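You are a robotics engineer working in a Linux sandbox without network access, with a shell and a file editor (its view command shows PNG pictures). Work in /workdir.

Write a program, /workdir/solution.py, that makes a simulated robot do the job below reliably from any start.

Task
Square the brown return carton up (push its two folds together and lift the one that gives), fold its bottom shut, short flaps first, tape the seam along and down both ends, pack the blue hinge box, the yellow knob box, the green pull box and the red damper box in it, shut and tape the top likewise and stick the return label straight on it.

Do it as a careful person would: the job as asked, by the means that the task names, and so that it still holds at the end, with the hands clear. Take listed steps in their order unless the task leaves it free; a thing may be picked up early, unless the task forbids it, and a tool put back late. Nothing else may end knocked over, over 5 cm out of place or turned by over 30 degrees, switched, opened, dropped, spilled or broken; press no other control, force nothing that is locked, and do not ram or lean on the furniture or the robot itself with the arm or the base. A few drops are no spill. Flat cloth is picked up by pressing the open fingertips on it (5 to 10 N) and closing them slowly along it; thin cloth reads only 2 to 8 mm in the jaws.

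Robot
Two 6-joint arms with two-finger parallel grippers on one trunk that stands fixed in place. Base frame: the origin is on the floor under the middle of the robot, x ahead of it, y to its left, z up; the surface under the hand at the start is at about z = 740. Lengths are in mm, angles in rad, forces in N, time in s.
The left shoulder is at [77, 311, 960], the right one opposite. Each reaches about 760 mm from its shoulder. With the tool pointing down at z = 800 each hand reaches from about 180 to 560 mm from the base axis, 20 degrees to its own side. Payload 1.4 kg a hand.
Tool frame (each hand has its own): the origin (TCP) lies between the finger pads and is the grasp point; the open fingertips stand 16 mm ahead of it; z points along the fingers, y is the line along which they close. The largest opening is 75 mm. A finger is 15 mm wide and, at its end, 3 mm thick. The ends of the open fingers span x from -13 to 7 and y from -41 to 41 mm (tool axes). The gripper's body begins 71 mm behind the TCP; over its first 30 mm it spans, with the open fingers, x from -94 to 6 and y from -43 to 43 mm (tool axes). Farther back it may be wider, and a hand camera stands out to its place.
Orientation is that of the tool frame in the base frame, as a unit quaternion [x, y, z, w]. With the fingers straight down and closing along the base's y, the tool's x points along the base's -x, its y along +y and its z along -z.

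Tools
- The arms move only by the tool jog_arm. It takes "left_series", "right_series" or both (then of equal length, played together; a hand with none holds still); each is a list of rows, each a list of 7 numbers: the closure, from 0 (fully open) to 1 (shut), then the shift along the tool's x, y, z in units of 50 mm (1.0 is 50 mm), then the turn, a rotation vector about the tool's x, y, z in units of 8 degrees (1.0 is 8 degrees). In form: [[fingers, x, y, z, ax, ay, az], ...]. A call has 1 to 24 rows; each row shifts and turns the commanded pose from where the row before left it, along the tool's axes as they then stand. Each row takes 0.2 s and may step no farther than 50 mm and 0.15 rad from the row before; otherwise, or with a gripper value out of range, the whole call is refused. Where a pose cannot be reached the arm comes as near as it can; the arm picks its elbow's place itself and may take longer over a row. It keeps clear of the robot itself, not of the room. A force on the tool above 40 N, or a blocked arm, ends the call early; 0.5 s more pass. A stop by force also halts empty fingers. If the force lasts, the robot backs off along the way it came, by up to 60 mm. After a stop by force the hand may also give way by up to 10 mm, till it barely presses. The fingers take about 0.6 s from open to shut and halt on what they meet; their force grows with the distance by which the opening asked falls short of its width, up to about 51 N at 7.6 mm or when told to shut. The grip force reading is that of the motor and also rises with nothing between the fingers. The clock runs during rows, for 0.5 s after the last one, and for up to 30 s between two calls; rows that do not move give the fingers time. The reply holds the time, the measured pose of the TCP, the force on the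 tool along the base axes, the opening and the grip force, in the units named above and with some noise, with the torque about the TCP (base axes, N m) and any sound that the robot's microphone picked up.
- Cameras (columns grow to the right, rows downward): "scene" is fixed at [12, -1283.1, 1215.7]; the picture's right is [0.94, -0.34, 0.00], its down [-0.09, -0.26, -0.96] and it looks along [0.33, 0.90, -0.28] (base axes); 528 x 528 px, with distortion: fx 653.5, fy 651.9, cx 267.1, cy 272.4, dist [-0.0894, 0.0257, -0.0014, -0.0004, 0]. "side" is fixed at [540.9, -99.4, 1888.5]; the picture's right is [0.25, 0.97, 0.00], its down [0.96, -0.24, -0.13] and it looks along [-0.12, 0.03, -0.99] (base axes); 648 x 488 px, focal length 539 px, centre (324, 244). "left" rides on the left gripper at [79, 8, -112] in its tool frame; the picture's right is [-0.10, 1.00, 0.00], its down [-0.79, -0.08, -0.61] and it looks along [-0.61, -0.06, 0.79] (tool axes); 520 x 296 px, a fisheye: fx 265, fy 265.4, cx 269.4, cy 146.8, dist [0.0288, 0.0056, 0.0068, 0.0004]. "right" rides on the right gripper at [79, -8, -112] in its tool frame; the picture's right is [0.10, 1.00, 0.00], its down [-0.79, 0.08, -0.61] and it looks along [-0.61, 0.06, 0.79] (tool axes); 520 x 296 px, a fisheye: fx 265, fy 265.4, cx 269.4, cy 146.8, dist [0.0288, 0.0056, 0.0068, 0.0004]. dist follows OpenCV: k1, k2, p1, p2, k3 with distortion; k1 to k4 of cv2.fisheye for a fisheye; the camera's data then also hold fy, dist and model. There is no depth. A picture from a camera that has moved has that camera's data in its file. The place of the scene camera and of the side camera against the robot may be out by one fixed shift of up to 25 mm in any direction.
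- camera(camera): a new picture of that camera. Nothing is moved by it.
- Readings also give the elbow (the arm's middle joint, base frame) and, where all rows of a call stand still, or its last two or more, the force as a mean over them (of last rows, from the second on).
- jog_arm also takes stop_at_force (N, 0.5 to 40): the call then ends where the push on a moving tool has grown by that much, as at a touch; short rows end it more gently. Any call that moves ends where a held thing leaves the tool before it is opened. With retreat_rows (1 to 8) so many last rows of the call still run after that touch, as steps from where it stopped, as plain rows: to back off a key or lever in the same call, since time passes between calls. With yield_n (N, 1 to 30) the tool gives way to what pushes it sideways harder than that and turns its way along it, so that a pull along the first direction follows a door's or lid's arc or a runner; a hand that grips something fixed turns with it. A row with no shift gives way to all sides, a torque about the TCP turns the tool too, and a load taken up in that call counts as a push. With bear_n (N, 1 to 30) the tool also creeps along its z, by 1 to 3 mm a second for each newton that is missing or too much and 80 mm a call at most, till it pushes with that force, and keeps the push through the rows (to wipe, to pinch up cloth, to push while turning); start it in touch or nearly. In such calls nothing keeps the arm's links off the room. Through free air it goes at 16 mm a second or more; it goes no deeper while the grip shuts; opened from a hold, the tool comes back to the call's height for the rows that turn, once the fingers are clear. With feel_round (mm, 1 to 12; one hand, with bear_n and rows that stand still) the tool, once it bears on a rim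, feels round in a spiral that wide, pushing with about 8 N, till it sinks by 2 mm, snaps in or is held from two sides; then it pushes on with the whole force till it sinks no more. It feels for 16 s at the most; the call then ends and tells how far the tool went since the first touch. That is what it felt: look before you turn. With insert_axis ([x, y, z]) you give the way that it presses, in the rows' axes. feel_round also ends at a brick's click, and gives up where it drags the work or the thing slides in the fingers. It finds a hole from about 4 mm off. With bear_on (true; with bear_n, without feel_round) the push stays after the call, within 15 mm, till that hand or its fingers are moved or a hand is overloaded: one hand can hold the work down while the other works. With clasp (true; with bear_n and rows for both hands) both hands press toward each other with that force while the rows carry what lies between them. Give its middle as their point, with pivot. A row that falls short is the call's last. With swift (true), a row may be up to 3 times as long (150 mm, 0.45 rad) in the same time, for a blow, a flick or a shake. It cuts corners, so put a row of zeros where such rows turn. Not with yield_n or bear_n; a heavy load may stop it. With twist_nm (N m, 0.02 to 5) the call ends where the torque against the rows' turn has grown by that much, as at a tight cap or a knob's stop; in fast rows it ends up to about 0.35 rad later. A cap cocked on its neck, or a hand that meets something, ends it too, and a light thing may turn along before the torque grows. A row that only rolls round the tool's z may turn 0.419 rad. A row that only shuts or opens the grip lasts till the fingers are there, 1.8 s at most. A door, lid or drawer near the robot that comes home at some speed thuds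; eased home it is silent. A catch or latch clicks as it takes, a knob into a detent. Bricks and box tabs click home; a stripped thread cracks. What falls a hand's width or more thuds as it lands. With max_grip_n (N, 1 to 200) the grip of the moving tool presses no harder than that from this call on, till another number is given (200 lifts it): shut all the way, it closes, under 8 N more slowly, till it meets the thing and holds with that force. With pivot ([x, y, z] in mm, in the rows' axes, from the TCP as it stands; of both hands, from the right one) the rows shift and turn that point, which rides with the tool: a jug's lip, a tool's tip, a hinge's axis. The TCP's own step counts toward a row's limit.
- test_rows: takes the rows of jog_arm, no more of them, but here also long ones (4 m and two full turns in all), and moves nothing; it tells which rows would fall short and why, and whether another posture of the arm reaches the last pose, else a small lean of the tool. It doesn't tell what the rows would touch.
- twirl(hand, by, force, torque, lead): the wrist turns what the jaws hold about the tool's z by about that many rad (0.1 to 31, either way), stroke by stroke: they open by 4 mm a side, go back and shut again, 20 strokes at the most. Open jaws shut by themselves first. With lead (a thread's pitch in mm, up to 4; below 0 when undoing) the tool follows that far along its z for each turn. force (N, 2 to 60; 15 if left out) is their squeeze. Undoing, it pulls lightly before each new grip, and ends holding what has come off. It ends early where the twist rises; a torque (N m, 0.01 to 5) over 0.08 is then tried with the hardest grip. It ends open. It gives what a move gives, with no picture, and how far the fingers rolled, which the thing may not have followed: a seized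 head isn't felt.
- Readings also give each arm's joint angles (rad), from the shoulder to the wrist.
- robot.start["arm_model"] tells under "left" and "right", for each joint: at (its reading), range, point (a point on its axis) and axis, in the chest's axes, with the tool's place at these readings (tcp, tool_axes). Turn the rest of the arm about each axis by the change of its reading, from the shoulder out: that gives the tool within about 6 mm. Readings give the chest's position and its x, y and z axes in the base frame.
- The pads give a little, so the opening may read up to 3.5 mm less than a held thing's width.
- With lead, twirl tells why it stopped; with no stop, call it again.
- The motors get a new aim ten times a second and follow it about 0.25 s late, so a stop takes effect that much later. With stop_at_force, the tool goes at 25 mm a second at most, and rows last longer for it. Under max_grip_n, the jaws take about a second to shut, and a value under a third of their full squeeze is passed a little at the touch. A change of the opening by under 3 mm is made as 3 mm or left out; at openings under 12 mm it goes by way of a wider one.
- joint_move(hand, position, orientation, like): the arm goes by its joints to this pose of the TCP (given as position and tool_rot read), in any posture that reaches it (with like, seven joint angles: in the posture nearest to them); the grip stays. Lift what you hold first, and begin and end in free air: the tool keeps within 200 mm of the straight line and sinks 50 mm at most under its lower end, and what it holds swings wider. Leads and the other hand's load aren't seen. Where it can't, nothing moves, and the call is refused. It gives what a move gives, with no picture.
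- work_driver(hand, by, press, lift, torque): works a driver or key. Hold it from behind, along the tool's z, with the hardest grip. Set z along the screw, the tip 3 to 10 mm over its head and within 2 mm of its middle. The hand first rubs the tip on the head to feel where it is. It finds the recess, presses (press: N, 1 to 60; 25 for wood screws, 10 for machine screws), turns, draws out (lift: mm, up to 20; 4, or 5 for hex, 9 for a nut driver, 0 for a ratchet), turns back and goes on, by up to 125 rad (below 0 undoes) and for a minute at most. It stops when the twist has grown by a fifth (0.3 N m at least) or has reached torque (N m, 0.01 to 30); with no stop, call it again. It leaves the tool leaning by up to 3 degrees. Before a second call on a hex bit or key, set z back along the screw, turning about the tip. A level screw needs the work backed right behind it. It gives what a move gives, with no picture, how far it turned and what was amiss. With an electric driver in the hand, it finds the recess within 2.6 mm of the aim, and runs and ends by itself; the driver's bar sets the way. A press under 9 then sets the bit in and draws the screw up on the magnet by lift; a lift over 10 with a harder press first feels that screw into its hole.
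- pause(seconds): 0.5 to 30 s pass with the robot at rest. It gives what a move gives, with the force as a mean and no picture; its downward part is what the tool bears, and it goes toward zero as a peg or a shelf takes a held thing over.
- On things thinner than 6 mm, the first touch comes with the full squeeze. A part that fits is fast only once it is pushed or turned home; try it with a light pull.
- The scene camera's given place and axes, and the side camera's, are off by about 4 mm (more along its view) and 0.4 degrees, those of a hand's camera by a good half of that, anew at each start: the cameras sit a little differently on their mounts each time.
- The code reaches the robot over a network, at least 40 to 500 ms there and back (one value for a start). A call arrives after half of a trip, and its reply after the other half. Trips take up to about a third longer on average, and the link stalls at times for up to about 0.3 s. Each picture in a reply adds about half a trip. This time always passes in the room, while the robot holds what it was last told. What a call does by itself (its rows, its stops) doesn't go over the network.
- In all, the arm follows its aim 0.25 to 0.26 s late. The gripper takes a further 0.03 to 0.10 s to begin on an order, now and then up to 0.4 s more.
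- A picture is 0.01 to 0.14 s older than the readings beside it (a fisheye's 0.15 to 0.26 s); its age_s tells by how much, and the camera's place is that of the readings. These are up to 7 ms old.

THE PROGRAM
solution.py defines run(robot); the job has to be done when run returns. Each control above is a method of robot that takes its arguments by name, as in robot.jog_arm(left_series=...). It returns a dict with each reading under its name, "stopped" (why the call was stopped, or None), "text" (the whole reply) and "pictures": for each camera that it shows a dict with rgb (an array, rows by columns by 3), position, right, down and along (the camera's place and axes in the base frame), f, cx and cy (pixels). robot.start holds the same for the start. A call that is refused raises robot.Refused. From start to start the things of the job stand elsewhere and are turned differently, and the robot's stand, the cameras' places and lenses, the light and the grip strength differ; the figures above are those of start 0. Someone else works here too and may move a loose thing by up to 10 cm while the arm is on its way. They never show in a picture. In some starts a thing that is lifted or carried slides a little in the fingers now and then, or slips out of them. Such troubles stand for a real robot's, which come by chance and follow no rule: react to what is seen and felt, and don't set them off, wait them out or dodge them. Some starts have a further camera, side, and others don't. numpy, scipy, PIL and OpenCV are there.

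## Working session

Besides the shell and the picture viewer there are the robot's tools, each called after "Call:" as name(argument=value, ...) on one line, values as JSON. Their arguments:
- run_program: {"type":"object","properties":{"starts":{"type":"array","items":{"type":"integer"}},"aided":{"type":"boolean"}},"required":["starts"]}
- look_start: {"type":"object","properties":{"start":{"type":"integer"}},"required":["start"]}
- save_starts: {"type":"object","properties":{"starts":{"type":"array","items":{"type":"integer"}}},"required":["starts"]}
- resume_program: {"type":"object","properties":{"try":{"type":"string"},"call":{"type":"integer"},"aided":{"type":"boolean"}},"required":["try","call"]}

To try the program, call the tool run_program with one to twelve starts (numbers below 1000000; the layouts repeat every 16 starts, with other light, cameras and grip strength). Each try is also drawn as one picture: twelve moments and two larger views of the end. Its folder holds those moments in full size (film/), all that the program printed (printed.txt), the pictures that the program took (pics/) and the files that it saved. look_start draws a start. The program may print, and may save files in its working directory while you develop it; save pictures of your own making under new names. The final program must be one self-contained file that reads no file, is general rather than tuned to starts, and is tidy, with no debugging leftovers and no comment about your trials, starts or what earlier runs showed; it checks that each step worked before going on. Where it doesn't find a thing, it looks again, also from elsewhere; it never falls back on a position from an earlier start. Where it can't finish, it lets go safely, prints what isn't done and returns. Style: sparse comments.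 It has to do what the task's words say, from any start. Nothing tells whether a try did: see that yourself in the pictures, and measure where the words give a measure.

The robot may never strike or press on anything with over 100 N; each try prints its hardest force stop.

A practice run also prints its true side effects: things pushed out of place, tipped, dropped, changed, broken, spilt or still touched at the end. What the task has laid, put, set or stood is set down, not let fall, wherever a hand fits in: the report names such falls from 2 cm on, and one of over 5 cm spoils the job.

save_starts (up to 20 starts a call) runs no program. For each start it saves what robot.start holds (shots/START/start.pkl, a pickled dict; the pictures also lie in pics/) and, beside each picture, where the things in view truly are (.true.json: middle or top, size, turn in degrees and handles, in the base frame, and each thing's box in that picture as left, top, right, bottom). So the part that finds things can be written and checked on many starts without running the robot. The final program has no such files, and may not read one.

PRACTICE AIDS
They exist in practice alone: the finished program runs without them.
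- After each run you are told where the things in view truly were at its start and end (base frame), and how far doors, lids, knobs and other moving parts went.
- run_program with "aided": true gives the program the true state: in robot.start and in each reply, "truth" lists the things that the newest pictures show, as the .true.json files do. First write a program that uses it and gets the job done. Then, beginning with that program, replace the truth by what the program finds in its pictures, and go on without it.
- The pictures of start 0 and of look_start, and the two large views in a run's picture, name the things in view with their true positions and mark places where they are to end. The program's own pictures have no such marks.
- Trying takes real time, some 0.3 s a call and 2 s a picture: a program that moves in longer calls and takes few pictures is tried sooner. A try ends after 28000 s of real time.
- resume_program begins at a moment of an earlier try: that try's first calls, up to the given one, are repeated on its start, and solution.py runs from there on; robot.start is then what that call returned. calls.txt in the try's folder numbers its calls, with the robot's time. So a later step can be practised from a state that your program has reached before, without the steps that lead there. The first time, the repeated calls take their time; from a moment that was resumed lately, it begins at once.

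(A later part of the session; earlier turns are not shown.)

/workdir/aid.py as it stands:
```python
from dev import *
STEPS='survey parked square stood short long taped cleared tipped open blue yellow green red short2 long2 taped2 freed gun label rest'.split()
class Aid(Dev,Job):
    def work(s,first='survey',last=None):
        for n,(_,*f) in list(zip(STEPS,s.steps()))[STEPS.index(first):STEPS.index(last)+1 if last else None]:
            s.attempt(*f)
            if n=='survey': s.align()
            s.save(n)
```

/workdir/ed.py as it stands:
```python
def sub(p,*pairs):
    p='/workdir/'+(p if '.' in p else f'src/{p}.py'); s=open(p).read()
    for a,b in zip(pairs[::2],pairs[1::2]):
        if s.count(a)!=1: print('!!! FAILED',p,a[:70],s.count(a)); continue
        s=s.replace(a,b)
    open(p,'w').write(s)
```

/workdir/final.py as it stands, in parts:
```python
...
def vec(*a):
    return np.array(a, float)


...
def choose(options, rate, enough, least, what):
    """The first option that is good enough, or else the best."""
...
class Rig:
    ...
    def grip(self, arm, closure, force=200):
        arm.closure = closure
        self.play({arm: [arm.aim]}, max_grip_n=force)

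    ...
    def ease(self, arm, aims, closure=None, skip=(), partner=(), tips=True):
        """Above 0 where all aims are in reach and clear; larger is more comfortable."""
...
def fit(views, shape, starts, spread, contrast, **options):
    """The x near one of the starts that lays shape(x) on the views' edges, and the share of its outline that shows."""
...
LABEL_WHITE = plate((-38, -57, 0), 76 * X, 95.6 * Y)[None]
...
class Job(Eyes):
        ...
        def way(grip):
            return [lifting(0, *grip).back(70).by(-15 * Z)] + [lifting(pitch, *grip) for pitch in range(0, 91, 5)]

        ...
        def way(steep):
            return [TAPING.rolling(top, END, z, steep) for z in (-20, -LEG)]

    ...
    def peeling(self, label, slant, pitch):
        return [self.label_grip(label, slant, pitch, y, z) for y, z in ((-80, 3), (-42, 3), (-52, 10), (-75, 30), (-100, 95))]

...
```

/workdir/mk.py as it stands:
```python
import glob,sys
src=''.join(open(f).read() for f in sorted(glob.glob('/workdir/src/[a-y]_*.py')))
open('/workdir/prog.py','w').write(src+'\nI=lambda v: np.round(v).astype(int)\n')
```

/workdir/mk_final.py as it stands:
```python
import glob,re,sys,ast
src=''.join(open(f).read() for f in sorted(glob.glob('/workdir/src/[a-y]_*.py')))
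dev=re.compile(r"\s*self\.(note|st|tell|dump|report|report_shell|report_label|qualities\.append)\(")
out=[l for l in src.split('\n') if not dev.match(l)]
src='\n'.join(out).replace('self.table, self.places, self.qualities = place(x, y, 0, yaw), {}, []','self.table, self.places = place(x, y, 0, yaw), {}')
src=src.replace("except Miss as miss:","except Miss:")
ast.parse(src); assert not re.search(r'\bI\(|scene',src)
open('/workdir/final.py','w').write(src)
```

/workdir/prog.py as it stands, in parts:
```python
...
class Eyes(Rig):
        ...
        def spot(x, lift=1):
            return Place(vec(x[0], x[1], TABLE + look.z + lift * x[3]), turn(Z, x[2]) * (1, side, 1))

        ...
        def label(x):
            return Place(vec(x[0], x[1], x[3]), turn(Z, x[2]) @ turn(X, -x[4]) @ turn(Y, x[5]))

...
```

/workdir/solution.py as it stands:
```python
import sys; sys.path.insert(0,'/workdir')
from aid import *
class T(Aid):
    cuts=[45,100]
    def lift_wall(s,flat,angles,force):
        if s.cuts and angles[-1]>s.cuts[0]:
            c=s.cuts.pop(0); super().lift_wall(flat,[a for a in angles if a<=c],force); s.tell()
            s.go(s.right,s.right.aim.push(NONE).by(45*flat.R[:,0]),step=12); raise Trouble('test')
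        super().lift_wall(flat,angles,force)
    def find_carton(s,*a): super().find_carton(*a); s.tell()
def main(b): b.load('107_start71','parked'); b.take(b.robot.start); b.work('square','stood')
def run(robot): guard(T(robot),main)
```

```bash
cd /workdir && cp -r src src_113 && python3 mk.py && python3 mk_final.py && wc final.py && python3 -m pyflakes final.py 2>&1 | head; awk 'length>130' final.py | wc -l; awk 'length>140' final.py | cut -c1-60; grep -n "#" final.py | cut -c1-170; grep -n "note\|self\.st(\|tell(\|dump\|report\|print" final.py; sed -n '/^def match/,/^def fit/p' final.py
```

```text
  2189  13486 110093 final.py
python3.13: No module named pyflakes
24
        x, quality = fit(views, lambda x: label(x)(LABEL_WHI
        self.peel = choose(sorted(product(range(-30, 51, 10)
        return way(choose((25, 35, 15, 45), lambda lean: sel
28:# ---------------------------------------------------------------- geometry
177:# ---------------------------------------------------------------- the arms
543:# ---------------------------------------------------------------- the hand cameras
675:# Shapes are stacks of plates, each given by a corner and its two neighbours.
812:# ---------------------------------------------------------------- the things
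845:# A thing's shape in its own frame, that frame's height, and how it shows on a map and at its edges.
878:# How the opened carton may be found: the height to its upper hinges, likely angles of the flaps there, likely shears.
1054:            found.append((spot, 1.3 * quality))  # its side plate hides part of the outline
1221:# ---------------------------------------------------------------- the job
1224:# Where each box goes in the carton, and by what angle the hand leans in to clear the wall there.
1241:    # laying the flat carton ready
1322:    # squaring
1369:            if right.pose(LOW_TIP)[2] < TABLE + floor + 2.6:  # any higher, it is between the layers
1400:    # turning the carton over
1498:    # flaps
1575:    # the tape gun
1815:    # packing
2000:    # the label
2107:    # the whole job
2178:                print(f'Stopped: {trouble}. Not done: {", ".join(step[0] for step in steps[i:])}.')
2185:        print('The carton is packed, taped and labelled.')
def match(views):
    """Features of all views in one list, and pairs of them that look alike."""
    sift, pixels, looks, pairs = cv2.SIFT_create(900, contrastThreshold=.02, enable_precise_upscale=True), [], [], []
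    for view in views:
        keys, d = sift.detectAndCompute(cv2.cvtColor(view.rgb, cv2.COLOR_RGB2GRAY), view.free)
        pixels.append(np.reshape([key.pt for key in keys], (-1, 2)))
        looks.append(np.sqrt(d / d.sum(1, keepdims=True)) if len(keys) > 8 else None)
    first = np.cumsum([0] + [len(p) for p in pixels])
    for i, j in combinations([i for i, d in enumerate(looks) if d is not None], 2):
        unlike = 1 - looks[i] @ looks[j].T
        best, rows = np.argpartition(unlike, 1, axis=1)[:, :2], np.arange(len(unlike))
        good = (unlike[rows, best[:, 0]] < .6 * unlike[rows, best[:, 1]]) & (unlike.argmin(0)[best[:, 0]] == rows)
        if good.sum() >= 8:
            pairs += list(np.c_[first[i] + rows[good], first[j] + best[good, 0]])
    return pixels, np.reshape(pairs, (-1, 2))


FAULTS = np.r_[rad([.7, .35, .3, 3, 2, 2.2]), [2.2] * 3, [.004] * 3, .005, .005, 2, 2, .0035, .0035, 10, 6, 6]
JITTER = rad(vec(.12, .05, .05, .06, .08, .05))


def calibrate(arms, views):
    """Finds the faults of joints, cameras and shoulders for which the views agree; gives the points they agree on."""
    pixels, pairs = match(views)
    owner, size = np.repeat(np.arange(len(views)), [len(p) for p in pixels]), len(FAULTS)
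    share = np.c_[np.kron([[view.arm is arm for arm in arms] for view in views], np.diag(FAULTS)),
                  np.kron(np.eye(len(views)), np.eye(size, 6) * JITTER)]
    columns = (owner[pairs][..., None] * size + np.arange(size)).ravel()

    def lines(faults):
        found = []
        for view, own, spots in zip(views, faults.reshape(-1, size), pixels):
            view.arm.tune(own)
            view.locate()
            found.append(np.stack(np.broadcast_arrays(view.eye.p, view.rays(spots))))
        return np.hstack(found)[:, pairs.T].swapaxes(0, 1)

    def error(a, b):
        across = np.cross(a[0] - b[0], a[1])
        return 265 * (across * b[1]).sum(1) / np.hypot(norm(across, axis=1), norm(np.cross(a[0] - b[0], b[1]), axis=1))

    x = np.zeros(share.shape[1])
    for scale in (25, 15, 8, 4, 2, 1, .7, .7):
        a, b = lines(share @ x)
        e = error(a, b)
        moved = [lines(share @ x + np.tile(d, len(views))) for d in np.diag(FAULTS) / 1000]
        slope = (np.array([(error(c, b), error(a, d)) for c, d in moved]).T - e[:, None, None]) * 1000 / FAULTS
        slope = csr_matrix((slope.ravel(), columns, np.arange(len(e) + 1) * 2 * size), (len(e), len(share)))
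        for _ in range(4):
            weighed = slope.T.multiply(1 / ((1 + (e / scale) ** 2) * .7 * scale) ** 2).tocsr()
            step = np.linalg.solve(share.T @ (weighed @ slope) @ share + np.eye(len(x)), share.T @ (weighed @ e) + x)
            x, e = x - step, e - slope @ (share @ step)
    a, b = lines(share @ x)
    for arm, own in zip(arms, x[:2 * size].reshape(2, -1)):
        arm.tune(own * FAULTS)
    normal = np.cross(a[1], b[1])
    way = (np.cross(b[0] - a[0], b[1]) * normal).sum(1) / ((normal ** 2).sum(1) + 1e-9)
    return (a[0] + way[:, None] * a[1])[(np.abs(error(a, b)) < .7) & (norm(normal, axis=1) > .25)]


# Shapes are stacks of plates, each given by a corner and its two neighbours.

STEPS = (np.arange(6) + .5) / 6
CORNERS = vec([1, 0, 0], [0, 1, 0], [-1, 1, 1], [0, 0, 1])
SIDES = np.roll(CORNERS, -1, 0) - CORNERS
RIMS = (CORNERS[:, None] + STEPS[:, None] * SIDES[:, None]).reshape(-1, 3)


def plate(corner, u, v):
    return vec(*corner) + vec(NONE, u, v)


def solid(low, high):
    size = np.diag(np.subtract(high, low))
    return np.array([plate(corner, way * size[i - 1], way * size[i - 2]) for corner, way in ((low, 1), (high, -1))
                     for i in range(3)])


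def depth(eye, rays, plates):
    """How far each ray runs until it meets a plate."""
    u, v = plates[:, 1] - plates[:, 0], plates[:, 2] - plates[:, 0]
    into = np.linalg.inv(np.stack([u, v, np.cross(u, v)], 1))
    start, way = (eye - plates[:, 0])[:, None] @ into, rays @ into
    run = -start[..., 2] / (way[..., 2] + 1e-18)
    inside = (np.abs(start + run[..., None] * way - .5)[..., :2].max(-1) <= .5) & (run > 0)
    return np.where(inside, run, np.inf).min(0)


class Edges:
    """The contrast that the views show across the outline of shape(x), by the offset from it in pixels."""

    def __init__(self, views, shape, x, contrast, offsets, creases=0):
        plates = shape(x)
        points = (RIMS @ np.array([plates] + [shape(x + .1 * d) for d in np.eye(len(x))])).reshape(len(x) + 1, -1, 3)
        along = np.repeat(SIDES @ plates, len(STEPS), 1).reshape(-1, 3)
        found = [(0 * offsets[None], 0 * x[None], vec(.3), [True])]
        for view in views:
            eye, pixels = view.eye.p, view.project(points)
            normal = unit(view.project(points[0] + .01 * along) - pixels[0])[:, ::-1] * (1, -1)
            before, after = (depth(eye, view.rays(pixels[0] + side * normal), plates) for side in (-1, 1))
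            sign, way = np.isfinite(before) * 1. - np.isfinite(after), norm(points[0] - eye, axis=1)
            inner = (sign == 0) & (np.minimum(before, after) > way - 8) & (creases > 0)
            use = ((sign != 0) | inner) & view.sample(view.free, pixels[:1])[1][0]
            if not use.any():
                continue
            (a, a_seen), (b, b_seen) = (view.sample(view.tone, pixels[0, use, None] + (offsets[:, None] + side)
                                                    * normal[use, None]) for side in (-1, 1))
            outline = np.tanh(np.maximum(sign[use, None] * ((a - b) @ contrast), 0))
            crease = creases * np.tanh(5 * np.abs(a - b)[..., 0])
            found.append((np.where(inner[use, None], crease, outline) * a_seen * b_seen,
                          (10 * (pixels[1:] - pixels[0]) * normal).sum(-1).T[use],
                          np.minimum(norm(along[use], axis=1) / way[use], .25), sign[use] != 0))
        self.offsets = offsets
        self.strength, self.slope, self.weight, self.outer = map(np.concatenate, zip(*found))

    def scores(self, changes, blur):
        smooth = cv2.blur(self.strength, (blur, 1))
        at = np.interp(changes @ self.slope.T, self.offsets, np.arange(len(self.offsets))).round().astype(int)
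        return smooth[np.arange(len(smooth)), at] @ self.weight / self.weight.sum()

    def draw(self, change, stray, spread, widths):
        """Draws the change on to the nearest edges, in ever narrower windows."""
        for width in widths:
            off = self.offsets - (self.slope @ change)[:, None]
            pull = self.strength ** 2 * np.exp(-.5 * (off / width) ** 2)
            weighed = self.slope.T * (8 * self.weight * pull.max(1) / width)
            change = change + np.linalg.solve(weighed @ self.slope + np.diag(spread ** -2.), weighed @ (
                (pull * off).sum(1) / (pull.sum(1) + 1e-9)) - (stray + change) / spread ** 2)
        return change


def fit(views, shape, starts, spread, contrast, **options):
```

```bash
cd /workdir && python3 - <<'E'
from ed import sub
sub('m_work',"except (Trouble, ValueError, np.linalg.LinAlgError) as trouble:","except (Trouble, ValueError, IndexError) as trouble:",
"""            except Trouble as trouble:
                print(""","""            except Exception as trouble:
                print(""")
sub('g_eyes',"""        x, quality = fit(views, lambda x: label(x)(LABEL_WHITE), [(*spot.p[:2], spot.yaw + yaw, spot.p[2], droop, 0) for yaw in (0, -15, 15)],
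                         (20, 20, 9, *((6, 6, 3) if droop else (1.5, .5, .5))), vec(2, -1, -2))
""","""        starts = [(*spot.p[:2], spot.yaw + yaw, spot.p[2], droop, 0) for yaw in (0, -15, 15)]
        spread = 20, 20, 9, *((6, 6, 3) if droop else (1.5, .5, .5))
        x, quality = fit(views, lambda x: label(x)(LABEL_WHITE), starts, spread, vec(2, -1, -2))
""")
sub('k_label',"""        self.peel = choose(sorted(product(range(-30, 51, 10), (25, 30, 35, 40)), key=lambda grip: abs(grip[0]) + 2 * grip[1]), lambda grip: self.ease(
            right, self.peeling(label, *grip), .6, ['feeder', 'gun', 'carton'], tips=False), 10, -5, 'to take the label')
""","""        grips = sorted(product(range(-30, 51, 10), (25, 30, 35, 40)), key=lambda grip: abs(grip[0]) + 2 * grip[1])
        self.peel = choose(grips, lambda grip: self.ease(right, self.peeling(label, *grip), .6, ['feeder', 'gun', 'carton'],
                                                         tips=False), 10, -5, 'to take the label')
""","""        return way(choose((25, 35, 15, 45), lambda lean: self.ease(self.left, way(lean), closure, ['carton']), 12, -5, 'to press the label'))
""","""        return choose(map(way, (25, 35, 15, 45)), lambda aims: self.ease(self.left, aims, closure, ['carton']),
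                      12, -5, 'to press the label')
""")
E
python3 -c "import numpy as np; print(issubclass(np.linalg.LinAlgError,ValueError))"; python3 mk.py; ./mm freed rest 0 5 2>&1 | tail -4; python3 mk_final.py && cp final.py solution.py && awk 'length>130' final.py | wc -l
```

```text
True
 File "/workdir/prog.py", line 2073, in last_stand
 right, label, balls = self.right, self.fed_label(self.places['feeder']), self.gun_home(GUN_BALLS[:, :3])
 ~~~~~~~~~~~~~^^^^^^^^^^^^^^^^^^
TypeError: 'NoneType' object is not callable
21
```

```bash
cd /workdir && ./mm parked rest 0 5 2>&1 | tail -4; cmp final.py solution.py && python3 -c "import solution"
```

```text
layout 0
layout 5
```

Call:
run_program(starts=[72,73,74,75,76,77,78,79,80,81,82,83])

```text
start 72: the program ran to its end; ended at 2214 s after 1265 calls; force stops 0; side effects: green pull box was let fall 4 cm into its place; picture: runs/114_start72/film.png
truly, at the start (base frame, mm): brown return carton middle [334.0, 90.0, 742.0], turned -95.0 degrees; blue hinge box middle [233.0, 290.0, 759.0], turned 31.0 degrees; brown return carton inside top [289.0, 93.0, 818.0], turned -95.0 degrees; yellow knob box middle [366.0, 355.0, 759.0], turned 124.0 degrees; green pull box middle [541.0, 288.0, 755.0], turned 21.0 degrees; red damper box middle [639.0, 393.0, 754.0], turned -53.0 degrees; return label middle [466.0, -446.0, 815.0], turned -100.0 degrees; brown return carton back bottom flap middle [233.0, -52.0, 751.0], turned to 0.0 degrees (shut 90.0, open 0.0); brown return carton back wall middle [321.0, -60.0, 751.0], turned to 178.0 degrees (shut 90.0, open 0.0); brown return carton front bottom flap middle [245.0, 97.0, 742.0], turned to 0.0 degrees (shut 90.0, open 0.0);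 brown return carton back top flap middle [410.0, -67.0, 751.0], turned to 0.0 degrees (shut 90.0, open 0.0); brown return carton left bottom flap middle [252.0, 132.0, 748.0], turned to 0.0 degrees (shut 90.0, open 0.0); brown return carton left wall middle [337.0, 125.0, 748.0], turned to 2.0 degrees (shut 90.0, open 0.0); brown return carton front top flap middle [422.0, 82.0, 742.0], turned to 0.0 degrees (shut 90.0, open 0.0); brown return carton left top flap middle [421.0, 117.0, 748.0], turned to 0.0 degrees (shut 90.0, open 0.0); red tape gun middle [411.0, -288.0, 769.0], turned -2.0 degrees
truly, at the end (base frame, mm): brown return carton middle [499.0, -20.0, 792.0], turned -90.0 degrees; blue hinge box middle [457.0, -9.0, 766.0], turned -90.0 degrees; brown return carton inside top [423.0, -21.0, 748.0], turned -90.0 degrees; yellow knob box middle [470.0, -7.0, 804.0], turned -91.0 degrees; green pull box middle [390.0, 21.0, 762.0], turned -86.0 degrees; red damper box middle [392.0, -8.0, 790.0], turned -89.0 degrees; return label middle [386.0, -20.0, 845.0], turned 0.0 degrees; label feeder middle [492.0, -450.0, 777.0], turned -100.0 degrees; red tape gun middle [406.0, -288.0, 769.0], turned -2.0 degrees; brown return carton right wall middle [423.0, -132.0, 792.0], turned to 90.4 degrees (shut 90.0, open 0.0); brown return carton right top flap middle [423.0, -94.0, 837.0], turned to 93.5 degrees (shut 90.0, open 0.0); brown return carton left wall middle [422.0, 92.0, 792.0], turned to 90.4 degrees (shut 90.0, open 0.0)
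truly, parts that move: brown return carton back bottom flap turns from 90 (shut) to 0 (open) degrees: 0 at the start, -11 to 90.6 on the way, 90 at the end; brown return carton back wall turns from 90 (shut) to 0 (open) degrees: 178 at the start, 45.3 to 178 on the way, 89.6 at the end; brown return carton front bottom flap turns from 90 (shut) to 0 (open) degrees: 0 at the start, -1.1 to 90.6 on the way, 90 at the end; brown return carton back top flap turns from 90 (shut) to 0 (open) degrees: 0 at the start, -0.3 to 90.3 on the way, 90.2 at the end; brown return carton left bottom flap turns from 90 (shut) to 0 (open) degrees: 0 at the start, 0 to 154 on the way, 89.7 at the end; brown return carton left wall turns from 90 (shut) to 0 (open) degrees: 2 at the start, 2 to 134.7 on the way, 90.4 at the end; brown return carton front top flap turns from 90 (shut) to 0 (open) degrees: 0 at the start, -8.7 to 90.4 on the way, 90.2 at the end; brown return carton left top flap turns from 90 (shut) to 0 (open) degrees: 0 at the start, -4.1 to 101.1 on the way, 89.9 at the end
The carton is packed, taped and labelled.

start 73: the program ran to its end; ended at 2277 s after 1406 calls; force stops 0; side effects: none; picture: runs/114_start73/film.png
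truly, at the start (base frame, mm): brown return carton middle [465.0, 133.0, 742.0], turned -2.0 degrees; blue hinge box middle [600.0, 519.0, 759.0], turned -106.0 degrees; brown return carton inside top [464.0, 88.0, 818.0], turned -2.0 degrees; yellow knob box middle [451.0, 505.0, 759.0], turned 176.0 degrees; green pull box middle [532.0, 364.0, 755.0], turned -153.0 degrees; red damper box middle [316.0, 469.0, 754.0], turned -67.0 degrees; return label middle [445.0, -322.0, 815.0], turned -108.0 degrees; label feeder middle [470.0, -330.0, 777.0], turned -108.0 degrees; red tape gun middle [539.0, -117.0, 769.0], turned 12.0 degrees
truly, at the end (base frame, mm): brown return carton middle [510.0, 82.0, 792.0], turned -100.0 degrees; blue hinge box middle [471.0, 103.0, 765.0], turned 80.0 degrees; brown return carton inside top [434.0, 95.0, 748.0], turned -100.0 degrees; yellow knob box middle [479.0, 100.0, 803.0], turned 78.0 degrees; green pull box middle [404.0, 115.0, 762.0], turned 80.0 degrees; red damper box middle [409.0, 114.0, 791.0], turned 80.0 degrees; return label middle [401.0, 102.0, 845.0], turned -10.0 degrees; label feeder middle [470.0, -331.0, 777.0], turned -108.0 degrees; brown return carton left wall middle [453.0, 206.0, 792.0], turned to 90.6 degrees (shut 90.0, open 0.0); brown return carton left top flap middle [446.0, 169.0, 839.0], turned to 89.9 degrees (shut 90.0, open 0.0); brown return carton back top flap middle [396.0, 103.0, 843.0], turned to 90.2 degrees (shut 90.0, open 0.0); brown return carton back wall middle [359.0, 110.0, 792.0], turned to 89.4 degrees (shut 90.0, open 0.0); brown return carton left bottom flap middle [446.0, 169.0, 745.0], turned to 89.7 degrees (shut 90.0, open 0.0); brown return carton front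 top flap middle [472.0, 89.0, 843.0], turned to 90.2 degrees (shut 90.0, open 0.0); brown return carton back bottom flap middle [396.0, 103.0, 742.0], turned to 90.0 degrees (shut 90.0, open 0.0)
truly, parts that move: brown return carton left top flap turns from 90 (shut) to 0 (open) degrees: 0 at the start, -3.1 to 101 on the way, 89.9 at the end; brown return carton front top flap turns from 90 (shut) to 0 (open) degrees: 0 at the start, -8.4 to 90.4 on the way, 90.2 at the end; brown return carton left wall turns from 90 (shut) to 0 (open) degrees: 2 at the start, 2 to 134.8 on the way, 90.6 at the end; brown return carton back top flap turns from 90 (shut) to 0 (open) degrees: 0 at the start, -0.9 to 90.4 on the way, 90.2 at the end; brown return carton right top flap turns from 90 (shut) to 0 (open) degrees: -0 at the start, -0.1 to 154.2 on the way, 93.7 at the end; brown return carton back wall turns from 90 (shut) to 0 (open) degrees: 178 at the start, 45.2 to 178 on the way, 89.4 at the end; brown return carton left bottom flap turns from 90 (shut) to 0 (open) degrees: 0 at the start, 0 to 154.4 on the way, 89.7 at the end; brown return carton front bottom flap turns from 90 (shut) to 0 (open) degrees: 0 at the start, -0.8 to 90.6 on the way, 90 at the end
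The carton is packed, taped and labelled.

start 74: the program ran to its end; ended at 1925 s after 1169 calls; force stops 0; side effects: none; picture: runs/114_start74/film.png
truly, at the start (base frame, mm): brown return carton middle [416.0, 11.0, 742.0], turned -95.0 degrees; blue hinge box middle [383.0, 306.0, 759.0], turned 113.0 degrees; brown return carton inside top [371.0, 15.0, 818.0], turned -95.0 degrees; yellow knob box middle [424.0, 434.0, 759.0], turned 30.0 degrees; green pull box middle [517.0, 305.0, 755.0], turned 124.0 degrees; red damper box middle [265.0, 289.0, 754.0], turned 118.0 degrees; return label middle [461.0, -487.0, 815.0], turned -78.0 degrees; label feeder middle [486.0, -481.0, 777.0], turned -78.0 degrees; red tape gun middle [470.0, -325.0, 769.0], turned 0.0 degrees; brown return carton right bottom flap middle [314.0, -165.0, 744.0], turned to -0.0 degrees (shut 90.0, open 0.0); brown return carton right wall middle [399.0, -173.0, 744.0], turned to 2.0 degrees (shut 90.0, open 0.0); brown return carton back bottom flap middle [314.0, -130.0, 751.0], turned to 0.0 degrees (shut 90.0, open 0.0); brown return carton back wall middle [402.0, -138.0, 751.0], turned to 178.0 degrees (shut 90.0, open 0.0); brown return carton back top flap middle [491.0, -146.0, 751.0], turned to 0.0 degrees (shut 90.0, open 0.0)
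truly, at the end (base frame, mm): brown return carton middle [513.0, -13.0, 792.0], turned -90.0 degrees; blue hinge box middle [471.0, 2.0, 765.0], turned -90.0 degrees; brown return carton inside top [436.0, -13.0, 748.0], turned -90.0 degrees; yellow knob box middle [480.0, 1.0, 803.0], turned -92.0 degrees; green pull box middle [402.0, 4.0, 762.0], turned -90.0 degrees; red damper box middle [404.0, 5.0, 791.0], turned 90.0 degrees; return label middle [401.0, -14.0, 845.0], turned -1.0 degrees; label feeder middle [486.0, -481.0, 777.0], turned -78.0 degrees; red tape gun middle [467.0, -327.0, 769.0], turned 1.0 degrees; brown return carton right wall middle [436.0, -124.0, 792.0], turned to 90.1 degrees (shut 90.0, open 0.0); brown return carton right top flap middle [436.0, -86.0, 837.0], turned to 93.4 degrees (shut 90.0, open 0.0); brown return carton left wall middle [437.0, 99.0, 792.0], turned to 90.1 degrees (shut 90.0, open 0.0)
truly, parts that move: brown return carton right bottom flap turns from 90 (shut) to 0 (open) degrees: -0 at the start, -0 to 153.5 on the way, 89.7 at the end; brown return carton right wall turns from 90 (shut) to 0 (open) degrees: 2 at the start, 2 to 91.1 on the way, 90.1 at the end; brown return carton back bottom flap turns from 90 (shut) to 0 (open) degrees: 0 at the start, -9.9 to 90.6 on the way, 90 at the end; brown return carton back wall turns from 90 (shut) to 0 (open) degrees: 178 at the start, 45.4 to 178 on the way, 89.9 at the end; brown return carton back top flap turns from 90 (shut) to 0 (open) degrees: 0 at the start, -2 to 90.3 on the way, 90.2 at the end; brown return carton left wall turns from 90 (shut) to 0 (open) degrees: 2 at the start, 2 to 134.6 on the way, 90.1 at the end; brown return carton left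 top flap turns from 90 (shut) to 0 (open) degrees: 0 at the start, -3.3 to 100.9 on the way, 89.9 at the end; brown return carton left bottom flap turns from 90 (shut) to 0 (open) degrees: 0 at the start, 0 to 153.7 on the way, 89.7 at the end
The carton is packed, taped and labelled.

start 75: the program ran to its end; ended at 2075 s after 1198 calls; force stops 0; side effects: none; picture: runs/114_start75/film.png
truly, at the start (base frame, mm): brown return carton middle [375.0, 206.0, 742.0], turned -87.0 degrees; blue hinge box middle [298.0, 419.0, 759.0], turned 133.0 degrees; brown return carton inside top [331.0, 203.0, 818.0], turned -87.0 degrees; yellow knob box middle [240.0, 539.0, 759.0], turned -160.0 degrees; green pull box middle [542.0, 427.0, 755.0], turned 2.0 degrees; red damper box middle [452.0, 587.0, 754.0], turned 148.0 degrees; return label middle [508.0, -347.0, 815.0], turned -61.0 degrees; brown return carton back bottom flap middle [295.0, 51.0, 751.0], turned to 0.0 degrees (shut 90.0, open 0.0); brown return carton left bottom flap middle [289.0, 236.0, 748.0], turned to 0.0 degrees (shut 90.0, open 0.0); brown return carton back wall middle [384.0, 56.0, 751.0], turned to 178.0 degrees (shut 90.0, open 0.0); brown return carton left wall middle [373.0, 241.0, 748.0], turned to 2.0 degrees (shut 90.0, open 0.0); brown return carton front bottom flap middle [287.0, 200.0, 742.0], turned to 0.0 degrees (shut 90.0, open 0.0); red tape gun middle [405.0, -160.0, 769.0], turned 7.0 degrees; brown return carton back top flap middle [473.0, 61.0, 751.0], turned to 0.0 degrees (shut 90.0, open 0.0); brown return carton left top flap middle [458.0, 246.0, 748.0], turned to 0.0 degrees (shut 90.0, open 0.0); brown return carton front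 top flap middle [464.0, 211.0, 742.0], turned to 0.0 degrees (shut 90.0, open 0.0)
truly, at the end (base frame, mm): brown return carton middle [519.0, 81.0, 792.0], turned -90.0 degrees; blue hinge box middle [479.0, 94.0, 765.0], turned -91.0 degrees; brown return carton inside top [443.0, 80.0, 748.0], turned -90.0 degrees; yellow knob box middle [489.0, 93.0, 803.0], turned 90.0 degrees; green pull box middle [408.0, 92.0, 762.0], turned -90.0 degrees; red damper box middle [413.0, 96.0, 791.0], turned -89.0 degrees; return label middle [406.0, 80.0, 845.0], turned 0.0 degrees; label feeder middle [531.0, -335.0, 777.0], turned -61.0 degrees; brown return carton left wall middle [442.0, 193.0, 792.0], turned to 90.7 degrees (shut 90.0, open 0.0); brown return carton left top flap middle [442.0, 155.0, 839.0], turned to 89.9 degrees (shut 90.0, open 0.0); red tape gun middle [404.0, -159.0, 769.0], turned 8.0 degrees; brown return carton left bottom flap middle [442.0, 155.0, 745.0], turned to 89.7 degrees (shut 90.0, open 0.0); brown return carton back top flap middle [404.0, 82.0, 843.0], turned to 90.2 degrees (shut 90.0, open 0.0); brown return carton back wall middle [366.0, 82.0, 792.0], turned to 89.3 degrees (shut 90.0, open 0.0); brown return carton front top flap middle [481.0, 80.0, 843.0], turned to 90.2 degrees (shut 90.0, open 0.0)
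truly, parts that move: brown return carton back bottom flap turns from 90 (shut) to 0 (open) degrees: 0 at the start, -10.9 to 90.6 on the way, 90 at the end; brown return carton left bottom flap turns from 90 (shut) to 0 (open) degrees: 0 at the start, 0 to 154.5 on the way, 89.7 at the end; brown return carton back wall turns from 90 (shut) to 0 (open) degrees: 178 at the start, 45.5 to 178 on the way, 89.3 at the end; brown return carton left wall turns from 90 (shut) to 0 (open) degrees: 2 at the start, 2 to 134.5 on the way, 90.7 at the end; brown return carton front bottom flap turns from 90 (shut) to 0 (open) degrees: 0 at the start, -0.8 to 90.6 on the way, 90 at the end; brown return carton back top flap turns from 90 (shut) to 0 (open) degrees: 0 at the start, -0.9 to 90.3 on the way, 90.2 at the end; brown return carton left top flap turns from 90 (shut) to 0 (open) degrees: 0 at the start, -1.6 to 100.9 on the way, 89.9 at the end; brown return carton front top flap turns from 90 (shut) to 0 (open) degrees: 0 at the start, -8.1 to 90.4 on the way, 90.2 at the end
The carton is packed, taped and labelled.

start 76: the program ran to its end; ended at 2371 s after 1273 calls; force stops 0; side effects: none; picture: runs/114_start76/film.png
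truly, at the start (base frame, mm): brown return carton middle [430.0, 133.0, 742.0], turned -94.0 degrees; blue hinge box middle [457.0, 318.0, 759.0], turned 5.0 degrees; brown return carton inside top [386.0, 137.0, 818.0], turned -94.0 degrees; yellow knob box middle [555.0, 435.0, 759.0], turned 135.0 degrees; green pull box middle [685.0, 58.0, 755.0], turned -119.0 degrees; red damper box middle [673.0, 280.0, 754.0], turned -76.0 degrees; return label middle [547.0, -405.0, 815.0], turned -90.0 degrees; brown return carton left bottom flap middle [348.0, 175.0, 748.0], turned to 0.0 degrees (shut 90.0, open 0.0); brown return carton front bottom flap middle [341.0, 140.0, 742.0], turned to 0.0 degrees (shut 90.0, open 0.0); brown return carton left wall middle [433.0, 168.0, 748.0], turned to 2.0 degrees (shut 90.0, open 0.0); label feeder middle [573.0, -404.0, 777.0], turned -90.0 degrees; brown return carton left top flap middle [517.0, 162.0, 748.0], turned to 0.0 degrees (shut 90.0, open 0.0); brown return carton front top flap middle [519.0, 126.0, 742.0], turned to 0.0 degrees (shut 90.0, open 0.0); brown return carton back bottom flap middle [330.0, -9.0, 751.0], turned to 0.0 degrees (shut 90.0, open 0.0); red tape gun middle [545.0, -205.0, 769.0], turned 24.0 degrees; brown return carton back wall middle [418.0, -16.0, 751.0], turned to 178.0 degrees (shut 90.0, open 0.0)
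truly, at the end (base frame, mm): brown return carton middle [515.0, 21.0, 792.0], turned -90.0 degrees; blue hinge box middle [474.0, 34.0, 765.0], turned -90.0 degrees; brown return carton inside top [438.0, 21.0, 748.0], turned -90.0 degrees; yellow knob box middle [487.0, 25.0, 802.0], turned -89.0 degrees; green pull box middle [403.0, 34.0, 762.0], turned 90.0 degrees; red damper box middle [410.0, 33.0, 791.0], turned 90.0 degrees; return label middle [404.0, 22.0, 845.0], turned -1.0 degrees; label feeder middle [573.0, -404.0, 777.0], turned -90.0 degrees; brown return carton left wall middle [437.0, 133.0, 792.0], turned to 90.4 degrees (shut 90.0, open 0.0); brown return carton left top flap middle [437.0, 95.0, 839.0], turned to 89.9 degrees (shut 90.0, open 0.0); red tape gun middle [540.0, -204.0, 769.0], turned 25.0 degrees; brown return carton right wall middle [439.0, -91.0, 792.0], turned to 90.4 degrees (shut 90.0, open 0.0)
truly, parts that move: brown return carton left bottom flap turns from 90 (shut) to 0 (open) degrees: 0 at the start, 0 to 153.8 on the way, 89.7 at the end; brown return carton front bottom flap turns from 90 (shut) to 0 (open) degrees: 0 at the start, -0.9 to 90.7 on the way, 90 at the end; brown return carton left wall turns from 90 (shut) to 0 (open) degrees: 2 at the start, 2 to 135 on the way, 90.4 at the end; brown return carton left top flap turns from 90 (shut) to 0 (open) degrees: 0 at the start, -4 to 100.8 on the way, 89.9 at the end; brown return carton front top flap turns from 90 (shut) to 0 (open) degrees: 0 at the start, -8.2 to 90.3 on the way, 90.2 at the end; brown return carton back bottom flap turns from 90 (shut) to 0 (open) degrees: 0 at the start, -9.2 to 90.6 on the way, 90 at the end; brown return carton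 back wall turns from 90 (shut) to 0 (open) degrees: 178 at the start, 45 to 178 on the way, 89.6 at the end; brown return carton right bottom flap turns from 90 (shut) to 0 (open) degrees: -0 at the start, -0 to 154.6 on the way, 89.7 at the end
The carton is packed, taped and labelled.

start 77: the program ran to its end; ended at 2058 s after 1187 calls; force stops 0; side effects: none; picture: runs/114_start77/film.png
truly, at the start (base frame, mm): brown return carton middle [371.0, 115.0, 742.0], turned -94.0 degrees; blue hinge box middle [349.0, 321.0, 759.0], turned 55.0 degrees; brown return carton inside top [326.0, 119.0, 818.0], turned -94.0 degrees; yellow knob box middle [324.0, 516.0, 759.0], turned -161.0 degrees; green pull box middle [555.0, 361.0, 755.0], turned 11.0 degrees; red damper box middle [472.0, 525.0, 754.0], turned 67.0 degrees; return label middle [551.0, -436.0, 815.0], turned -65.0 degrees; brown return carton back bottom flap middle [271.0, -27.0, 751.0], turned to 0.0 degrees (shut 90.0, open 0.0); brown return carton right bottom flap middle [272.0, -63.0, 744.0], turned to -0.0 degrees (shut 90.0, open 0.0); brown return carton back wall middle [359.0, -34.0, 751.0], turned to 178.0 degrees (shut 90.0, open 0.0); brown return carton right wall middle [357.0, -69.0, 744.0], turned to 2.0 degrees (shut 90.0, open 0.0); brown return carton front bottom flap middle [282.0, 122.0, 742.0], turned to 0.0 degrees (shut 90.0, open 0.0); brown return carton left bottom flap middle [289.0, 157.0, 748.0], turned to 0.0 degrees (shut 90.0, open 0.0); brown return carton back top flap middle [448.0, -41.0, 751.0], turned to 0.0 degrees (shut 90.0, open 0.0); brown return carton left wall middle [373.0, 150.0, 748.0], turned to 2.0 degrees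 (shut 90.0, open 0.0); brown return carton right top flap middle [441.0, -76.0, 744.0], turned to -0.0 degrees (shut 90.0, open 0.0)
truly, at the end (base frame, mm): brown return carton middle [519.0, -16.0, 792.0], turned -89.0 degrees; blue hinge box middle [477.0, -3.0, 765.0], turned -89.0 degrees; yellow knob box middle [490.0, -9.0, 803.0], turned 91.0 degrees; green pull box middle [408.0, -6.0, 762.0], turned -89.0 degrees; return label middle [408.0, -18.0, 845.0], turned 2.0 degrees; label feeder middle [575.0, -425.0, 777.0], turned -65.0 degrees; red tape gun middle [495.0, -265.0, 769.0], turned -3.0 degrees; brown return carton right wall middle [444.0, -129.0, 792.0], turned to 90.0 degrees (shut 90.0, open 0.0); brown return carton right top flap middle [443.0, -91.0, 836.0], turned to 94.0 degrees (shut 90.0, open 0.0); brown return carton left wall middle [440.0, 94.0, 792.0], turned to 90.0 degrees (shut 90.0, open 0.0)
truly, parts that move: brown return carton back bottom flap turns from 90 (shut) to 0 (open) degrees: 0 at the start, -10.7 to 90.6 on the way, 90 at the end; brown return carton right bottom flap turns from 90 (shut) to 0 (open) degrees: -0 at the start, -0 to 153.5 on the way, 89.7 at the end; brown return carton back wall turns from 90 (shut) to 0 (open) degrees: 178 at the start, 48.1 to 178 on the way, 90 at the end; brown return carton right wall turns from 90 (shut) to 0 (open) degrees: 2 at the start, 2 to 131.9 on the way, 90 at the end; brown return carton front bottom flap turns from 90 (shut) to 0 (open) degrees: 0 at the start, -1.2 to 90.6 on the way, 90 at the end; brown return carton left bottom flap turns from 90 (shut) to 0 (open) degrees: 0 at the start, -0.1 to 153.8 on the way, 89.7 at the end; brown return carton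 back top flap turns from 90 (shut) to 0 (open) degrees: 0 at the start, -0.7 to 90.3 on the way, 90.2 at the end; brown return carton left wall turns from 90 (shut) to 0 (open) degrees: 2 at the start, 2 to 131.9 on the way, 90 at the end
The carton is packed, taped and labelled.

start 78: the program ran to its end; ended at 2476 s after 1251 calls; force stops 0; side effects: none; picture: runs/114_start78/film.png
truly, at the start (base frame, mm): brown return carton middle [460.0, 101.0, 742.0], turned -102.0 degrees; blue hinge box middle [371.0, 365.0, 759.0], turned -2.0 degrees; brown return carton inside top [416.0, 110.0, 818.0], turned -102.0 degrees; yellow knob box middle [491.0, 294.0, 759.0], turned 118.0 degrees; green pull box middle [617.0, 329.0, 755.0], turned -30.0 degrees; red damper box middle [679.0, 219.0, 754.0], turned 100.0 degrees; return label middle [680.0, -436.0, 815.0], turned -89.0 degrees; brown return carton back bottom flap middle [342.0, -27.0, 751.0], turned to 0.0 degrees (shut 90.0, open 0.0); brown return carton right bottom flap middle [339.0, -62.0, 744.0], turned to -0.0 degrees (shut 90.0, open 0.0); brown return carton left bottom flap middle [384.0, 153.0, 748.0], turned to 0.0 degrees (shut 90.0, open 0.0); brown return carton back wall middle [429.0, -45.0, 751.0], turned to 178.0 degrees (shut 90.0, open 0.0); brown return carton front bottom flap middle [373.0, 120.0, 742.0], turned to 0.0 degrees (shut 90.0, open 0.0); brown return carton left wall middle [467.0, 136.0, 748.0], turned to 2.0 degrees (shut 90.0, open 0.0); brown return carton back top flap middle [516.0, -64.0, 751.0], turned to 0.0 degrees (shut 90.0, open 0.0); brown return carton left top flap middle [550.0, 118.0, 748.0], turned to 0.0 degrees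 (shut 90.0, open 0.0); brown return carton front top flap middle [547.0, 83.0, 742.0], turned to 0.0 degrees (shut 90.0, open 0.0)
truly, at the end (base frame, mm): brown return carton middle [515.0, -20.0, 792.0], turned -90.0 degrees; blue hinge box middle [473.0, -5.0, 765.0], turned -91.0 degrees; yellow knob box middle [483.0, -5.0, 803.0], turned -91.0 degrees; green pull box middle [404.0, -3.0, 762.0], turned -90.0 degrees; red damper box middle [411.0, -6.0, 791.0], turned -89.0 degrees; return label middle [405.0, -22.0, 845.0], turned -1.0 degrees; red tape gun middle [514.0, -265.0, 769.0], turned 4.0 degrees; brown return carton right wall middle [439.0, -133.0, 792.0], turned to 89.7 degrees (shut 90.0, open 0.0); brown return carton right top flap middle [439.0, -95.0, 837.0], turned to 93.7 degrees (shut 90.0, open 0.0); brown return carton left wall middle [438.0, 90.0, 792.0], turned to 89.7 degrees (shut 90.0, open 0.0)
truly, parts that move: brown return carton back bottom flap turns from 90 (shut) to 0 (open) degrees: 0 at the start, -11.2 to 90.7 on the way, 90 at the end; brown return carton right bottom flap turns from 90 (shut) to 0 (open) degrees: -0 at the start, -0 to 153.8 on the way, 89.7 at the end; brown return carton left bottom flap turns from 90 (shut) to 0 (open) degrees: 0 at the start, 0 to 154.4 on the way, 89.7 at the end; brown return carton back wall turns from 90 (shut) to 0 (open) degrees: 178 at the start, 45.5 to 178 on the way, 90.3 at the end; brown return carton front bottom flap turns from 90 (shut) to 0 (open) degrees: 0 at the start, -0.9 to 90.8 on the way, 90 at the end; brown return carton left wall turns from 90 (shut) to 0 (open) degrees: 2 at the start, 2 to 134.5 on the way, 89.7 at the end; brown return carton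 back top flap turns from 90 (shut) to 0 (open) degrees: 0 at the start, -0.4 to 90.3 on the way, 90.2 at the end; brown return carton left top flap turns from 90 (shut) to 0 (open) degrees: 0 at the start, -5.6 to 100.9 on the way, 89.9 at the end
The carton is packed, taped and labelled.

start 79: the program ran to its end; ended at 2670 s after 1331 calls; force stops 0; side effects: none; picture: runs/114_start79/film.png
truly, at the start (base frame, mm): brown return carton middle [440.0, 160.0, 742.0], turned -90.0 degrees; blue hinge box middle [363.0, 513.0, 759.0], turned -101.0 degrees; brown return carton inside top [395.0, 160.0, 818.0], turned -90.0 degrees; yellow knob box middle [456.0, 558.0, 759.0], turned 101.0 degrees; green pull box middle [642.0, 350.0, 755.0], turned -172.0 degrees; red damper box middle [511.0, 418.0, 754.0], turned 86.0 degrees; return label middle [525.0, -355.0, 815.0], turned -90.0 degrees; brown return carton back bottom flap middle [351.0, 10.0, 751.0], turned to 0.0 degrees (shut 90.0, open 0.0); brown return carton back wall middle [440.0, 10.0, 751.0], turned to 178.0 degrees (shut 90.0, open 0.0); brown return carton front bottom flap middle [351.0, 160.0, 742.0], turned to 0.0 degrees (shut 90.0, open 0.0); brown return carton left bottom flap middle [355.0, 195.0, 748.0], turned to 0.0 degrees (shut 90.0, open 0.0); brown return carton left wall middle [440.0, 195.0, 748.0], turned to 2.0 degrees (shut 90.0, open 0.0); brown return carton back top flap middle [529.0, 10.0, 751.0], turned to 0.0 degrees (shut 90.0, open 0.0); red tape gun middle [474.0, -206.0, 769.0], turned 10.0 degrees; brown return carton front top flap middle [529.0, 160.0, 742.0], turned to 0.0 degrees (shut 90.0, open 0.0); brown return carton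 left top flap middle [525.0, 195.0, 748.0], turned to 0.0 degrees (shut 90.0, open 0.0)
truly, at the end (base frame, mm): brown return carton middle [521.0, 41.0, 792.0], turned -90.0 degrees; blue hinge box middle [482.0, 57.0, 766.0], turned 91.0 degrees; brown return carton inside top [444.0, 41.0, 748.0], turned -90.0 degrees; yellow knob box middle [494.0, 58.0, 804.0], turned -90.0 degrees; green pull box middle [410.0, 52.0, 762.0], turned 91.0 degrees; red damper box middle [409.0, 58.0, 791.0], turned -89.0 degrees; return label middle [409.0, 43.0, 845.0], turned -1.0 degrees; label feeder middle [551.0, -355.0, 777.0], turned -90.0 degrees; red tape gun middle [472.0, -208.0, 769.0], turned 10.0 degrees; brown return carton left wall middle [443.0, 154.0, 792.0], turned to 91.4 degrees (shut 90.0, open 0.0); brown return carton left top flap middle [442.0, 116.0, 839.0], turned to 89.9 degrees (shut 90.0, open 0.0); brown return carton left bottom flap middle [442.0, 116.0, 745.0], turned to 89.7 degrees (shut 90.0, open 0.0)
truly, parts that move: brown return carton back bottom flap turns from 90 (shut) to 0 (open) degrees: 0 at the start, -9.8 to 90.5 on the way, 90 at the end; brown return carton back wall turns from 90 (shut) to 0 (open) degrees: 178 at the start, 45.5 to 178 on the way, 88.6 at the end; brown return carton front bottom flap turns from 90 (shut) to 0 (open) degrees: 0 at the start, -1 to 90.6 on the way, 90 at the end; brown return carton left bottom flap turns from 90 (shut) to 0 (open) degrees: 0 at the start, 0 to 154.5 on the way, 89.7 at the end; brown return carton left wall turns from 90 (shut) to 0 (open) degrees: 2 at the start, 2 to 134.5 on the way, 91.4 at the end; brown return carton back top flap turns from 90 (shut) to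 0 (open) degrees: 0 at the start, -1.3 to 90.3 on the way, 90.2 at the end; brown return carton front top flap turns from 90 (shut) to 0 (open) degrees: 0 at the start, -9.9 to 90.4 on the way, 90.2 at the end; brown return carton left top flap turns from 90 (shut) to 0 (open) degrees: 0 at the start, -2.1 to 101 on the way, 89.9 at the end
The carton is packed, taped and labelled.

start 80: the program ran to its end; ended at 2269 s after 1312 calls; force stops 0; side effects: none; picture: runs/114_start80/film.png
truly, at the start (base frame, mm): brown return carton middle [417.0, -74.0, 742.0], turned -14.0 degrees; blue hinge box middle [365.0, 320.0, 759.0], turned 141.0 degrees; brown return carton inside top [406.0, -117.0, 818.0], turned -14.0 degrees; yellow knob box middle [632.0, 295.0, 759.0], turned -140.0 degrees; green pull box middle [611.0, 143.0, 755.0], turned -161.0 degrees; red damper box middle [434.0, 185.0, 754.0], turned -39.0 degrees; return label middle [471.0, -536.0, 815.0], turned -78.0 degrees; label feeder middle [496.0, -530.0, 777.0], turned -78.0 degrees; red tape gun middle [468.0, -315.0, 769.0], turned -12.0 degrees; brown return carton left bottom flap middle [362.0, -148.0, 748.0], turned to 0.0 degrees (shut 90.0, open 0.0); brown return carton front bottom flap middle [395.0, -160.0, 742.0], turned to 0.0 degrees (shut 90.0, open 0.0)
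truly, at the end (base frame, mm): brown return carton middle [514.0, -18.0, 792.0], turned -90.0 degrees; blue hinge box middle [475.0, -6.0, 766.0], turned 88.0 degrees; brown return carton inside top [437.0, -17.0, 748.0], turned -90.0 degrees; yellow knob box middle [482.0, -1.0, 804.0], turned 88.0 degrees; green pull box middle [403.0, -5.0, 762.0], turned 90.0 degrees; red damper box middle [407.0, -2.0, 791.0], turned -91.0 degrees; return label middle [403.0, -18.0, 845.0], turned -1.0 degrees; label feeder middle [496.0, -530.0, 777.0], turned -77.0 degrees; red tape gun middle [467.0, -314.0, 769.0], turned -12.0 degrees; brown return carton right wall middle [436.0, -131.0, 792.0], turned to 88.8 degrees (shut 90.0, open 0.0); brown return carton right top flap middle [436.0, -93.0, 837.0], turned to 93.7 degrees (shut 90.0, open 0.0); brown return carton left wall middle [438.0, 93.0, 792.0], turned to 88.8 degrees (shut 90.0, open 0.0)
truly, parts that move: brown return carton left bottom flap turns from 90 (shut) to 0 (open) degrees: 0 at the start, 0 to 154.5 on the way, 89.7 at the end; brown return carton front bottom flap turns from 90 (shut) to 0 (open) degrees: 0 at the start, -1.3 to 90.8 on the way, 90 at the end; brown return carton left top flap turns from 90 (shut) to 0 (open) degrees: 0 at the start, -3.8 to 101 on the way, 89.9 at the end; brown return carton front top flap turns from 90 (shut) to 0 (open) degrees: 0 at the start, -6.8 to 90.4 on the way, 90.2 at the end; brown return carton back top flap turns from 90 (shut) to 0 (open) degrees: 0 at the start, 0 to 90.3 on the way, 90.2 at the end; brown return carton right top flap turns from 90 (shut) to 0 (open) degrees: -0 at the start, -1.5 to 154.2 on the way, 93.7 at the end; brown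 return carton left wall turns from 90 (shut) to 0 (open) degrees: 2 at the start, 2 to 133.8 on the way, 88.8 at the end; brown return carton back wall turns from 90 (shut) to 0 (open) degrees: 178 at the start, 46.2 to 178 on the way, 91.2 at the end
The carton is packed, taped and labelled.

start 81: the program ran to its end; ended at 2064 s after 1277 calls; force stops 0; side effects: none; picture: runs/114_start81/film.png
truly, at the start (base frame, mm): brown return carton middle [509.0, 154.0, 742.0], turned -93.0 degrees; blue hinge box middle [502.0, 345.0, 759.0], turned 64.0 degrees; brown return carton inside top [464.0, 156.0, 818.0], turned -93.0 degrees; yellow knob box middle [750.0, 413.0, 759.0], turned 97.0 degrees; green pull box middle [523.0, 512.0, 755.0], turned -48.0 degrees; red damper box middle [682.0, 186.0, 754.0], turned 134.0 degrees; return label middle [572.0, -398.0, 815.0], turned -61.0 degrees; brown return carton back bottom flap middle [413.0, 9.0, 751.0], turned to 0.0 degrees (shut 90.0, open 0.0); brown return carton right bottom flap middle [416.0, -27.0, 744.0], turned to -0.0 degrees (shut 90.0, open 0.0); brown return carton back wall middle [502.0, 5.0, 751.0], turned to 178.0 degrees (shut 90.0, open 0.0); brown return carton right wall middle [501.0, -31.0, 744.0], turned to 2.0 degrees (shut 90.0, open 0.0); brown return carton front bottom flap middle [420.0, 158.0, 742.0], turned to 0.0 degrees (shut 90.0, open 0.0); brown return carton left bottom flap middle [425.0, 193.0, 748.0], turned to 0.0 degrees (shut 90.0, open 0.0); brown return carton right top flap middle [585.0, -34.0, 744.0], turned to -0.0 degrees (shut 90.0, open 0.0); brown return carton back top flap middle [591.0, 1.0, 751.0], turned to 0.0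 degrees (shut 90.0, open 0.0); brown return carton left wall middle [510.0, 189.0, 748.0], turned to 2.0 degrees (shut 90.0, open 0.0)
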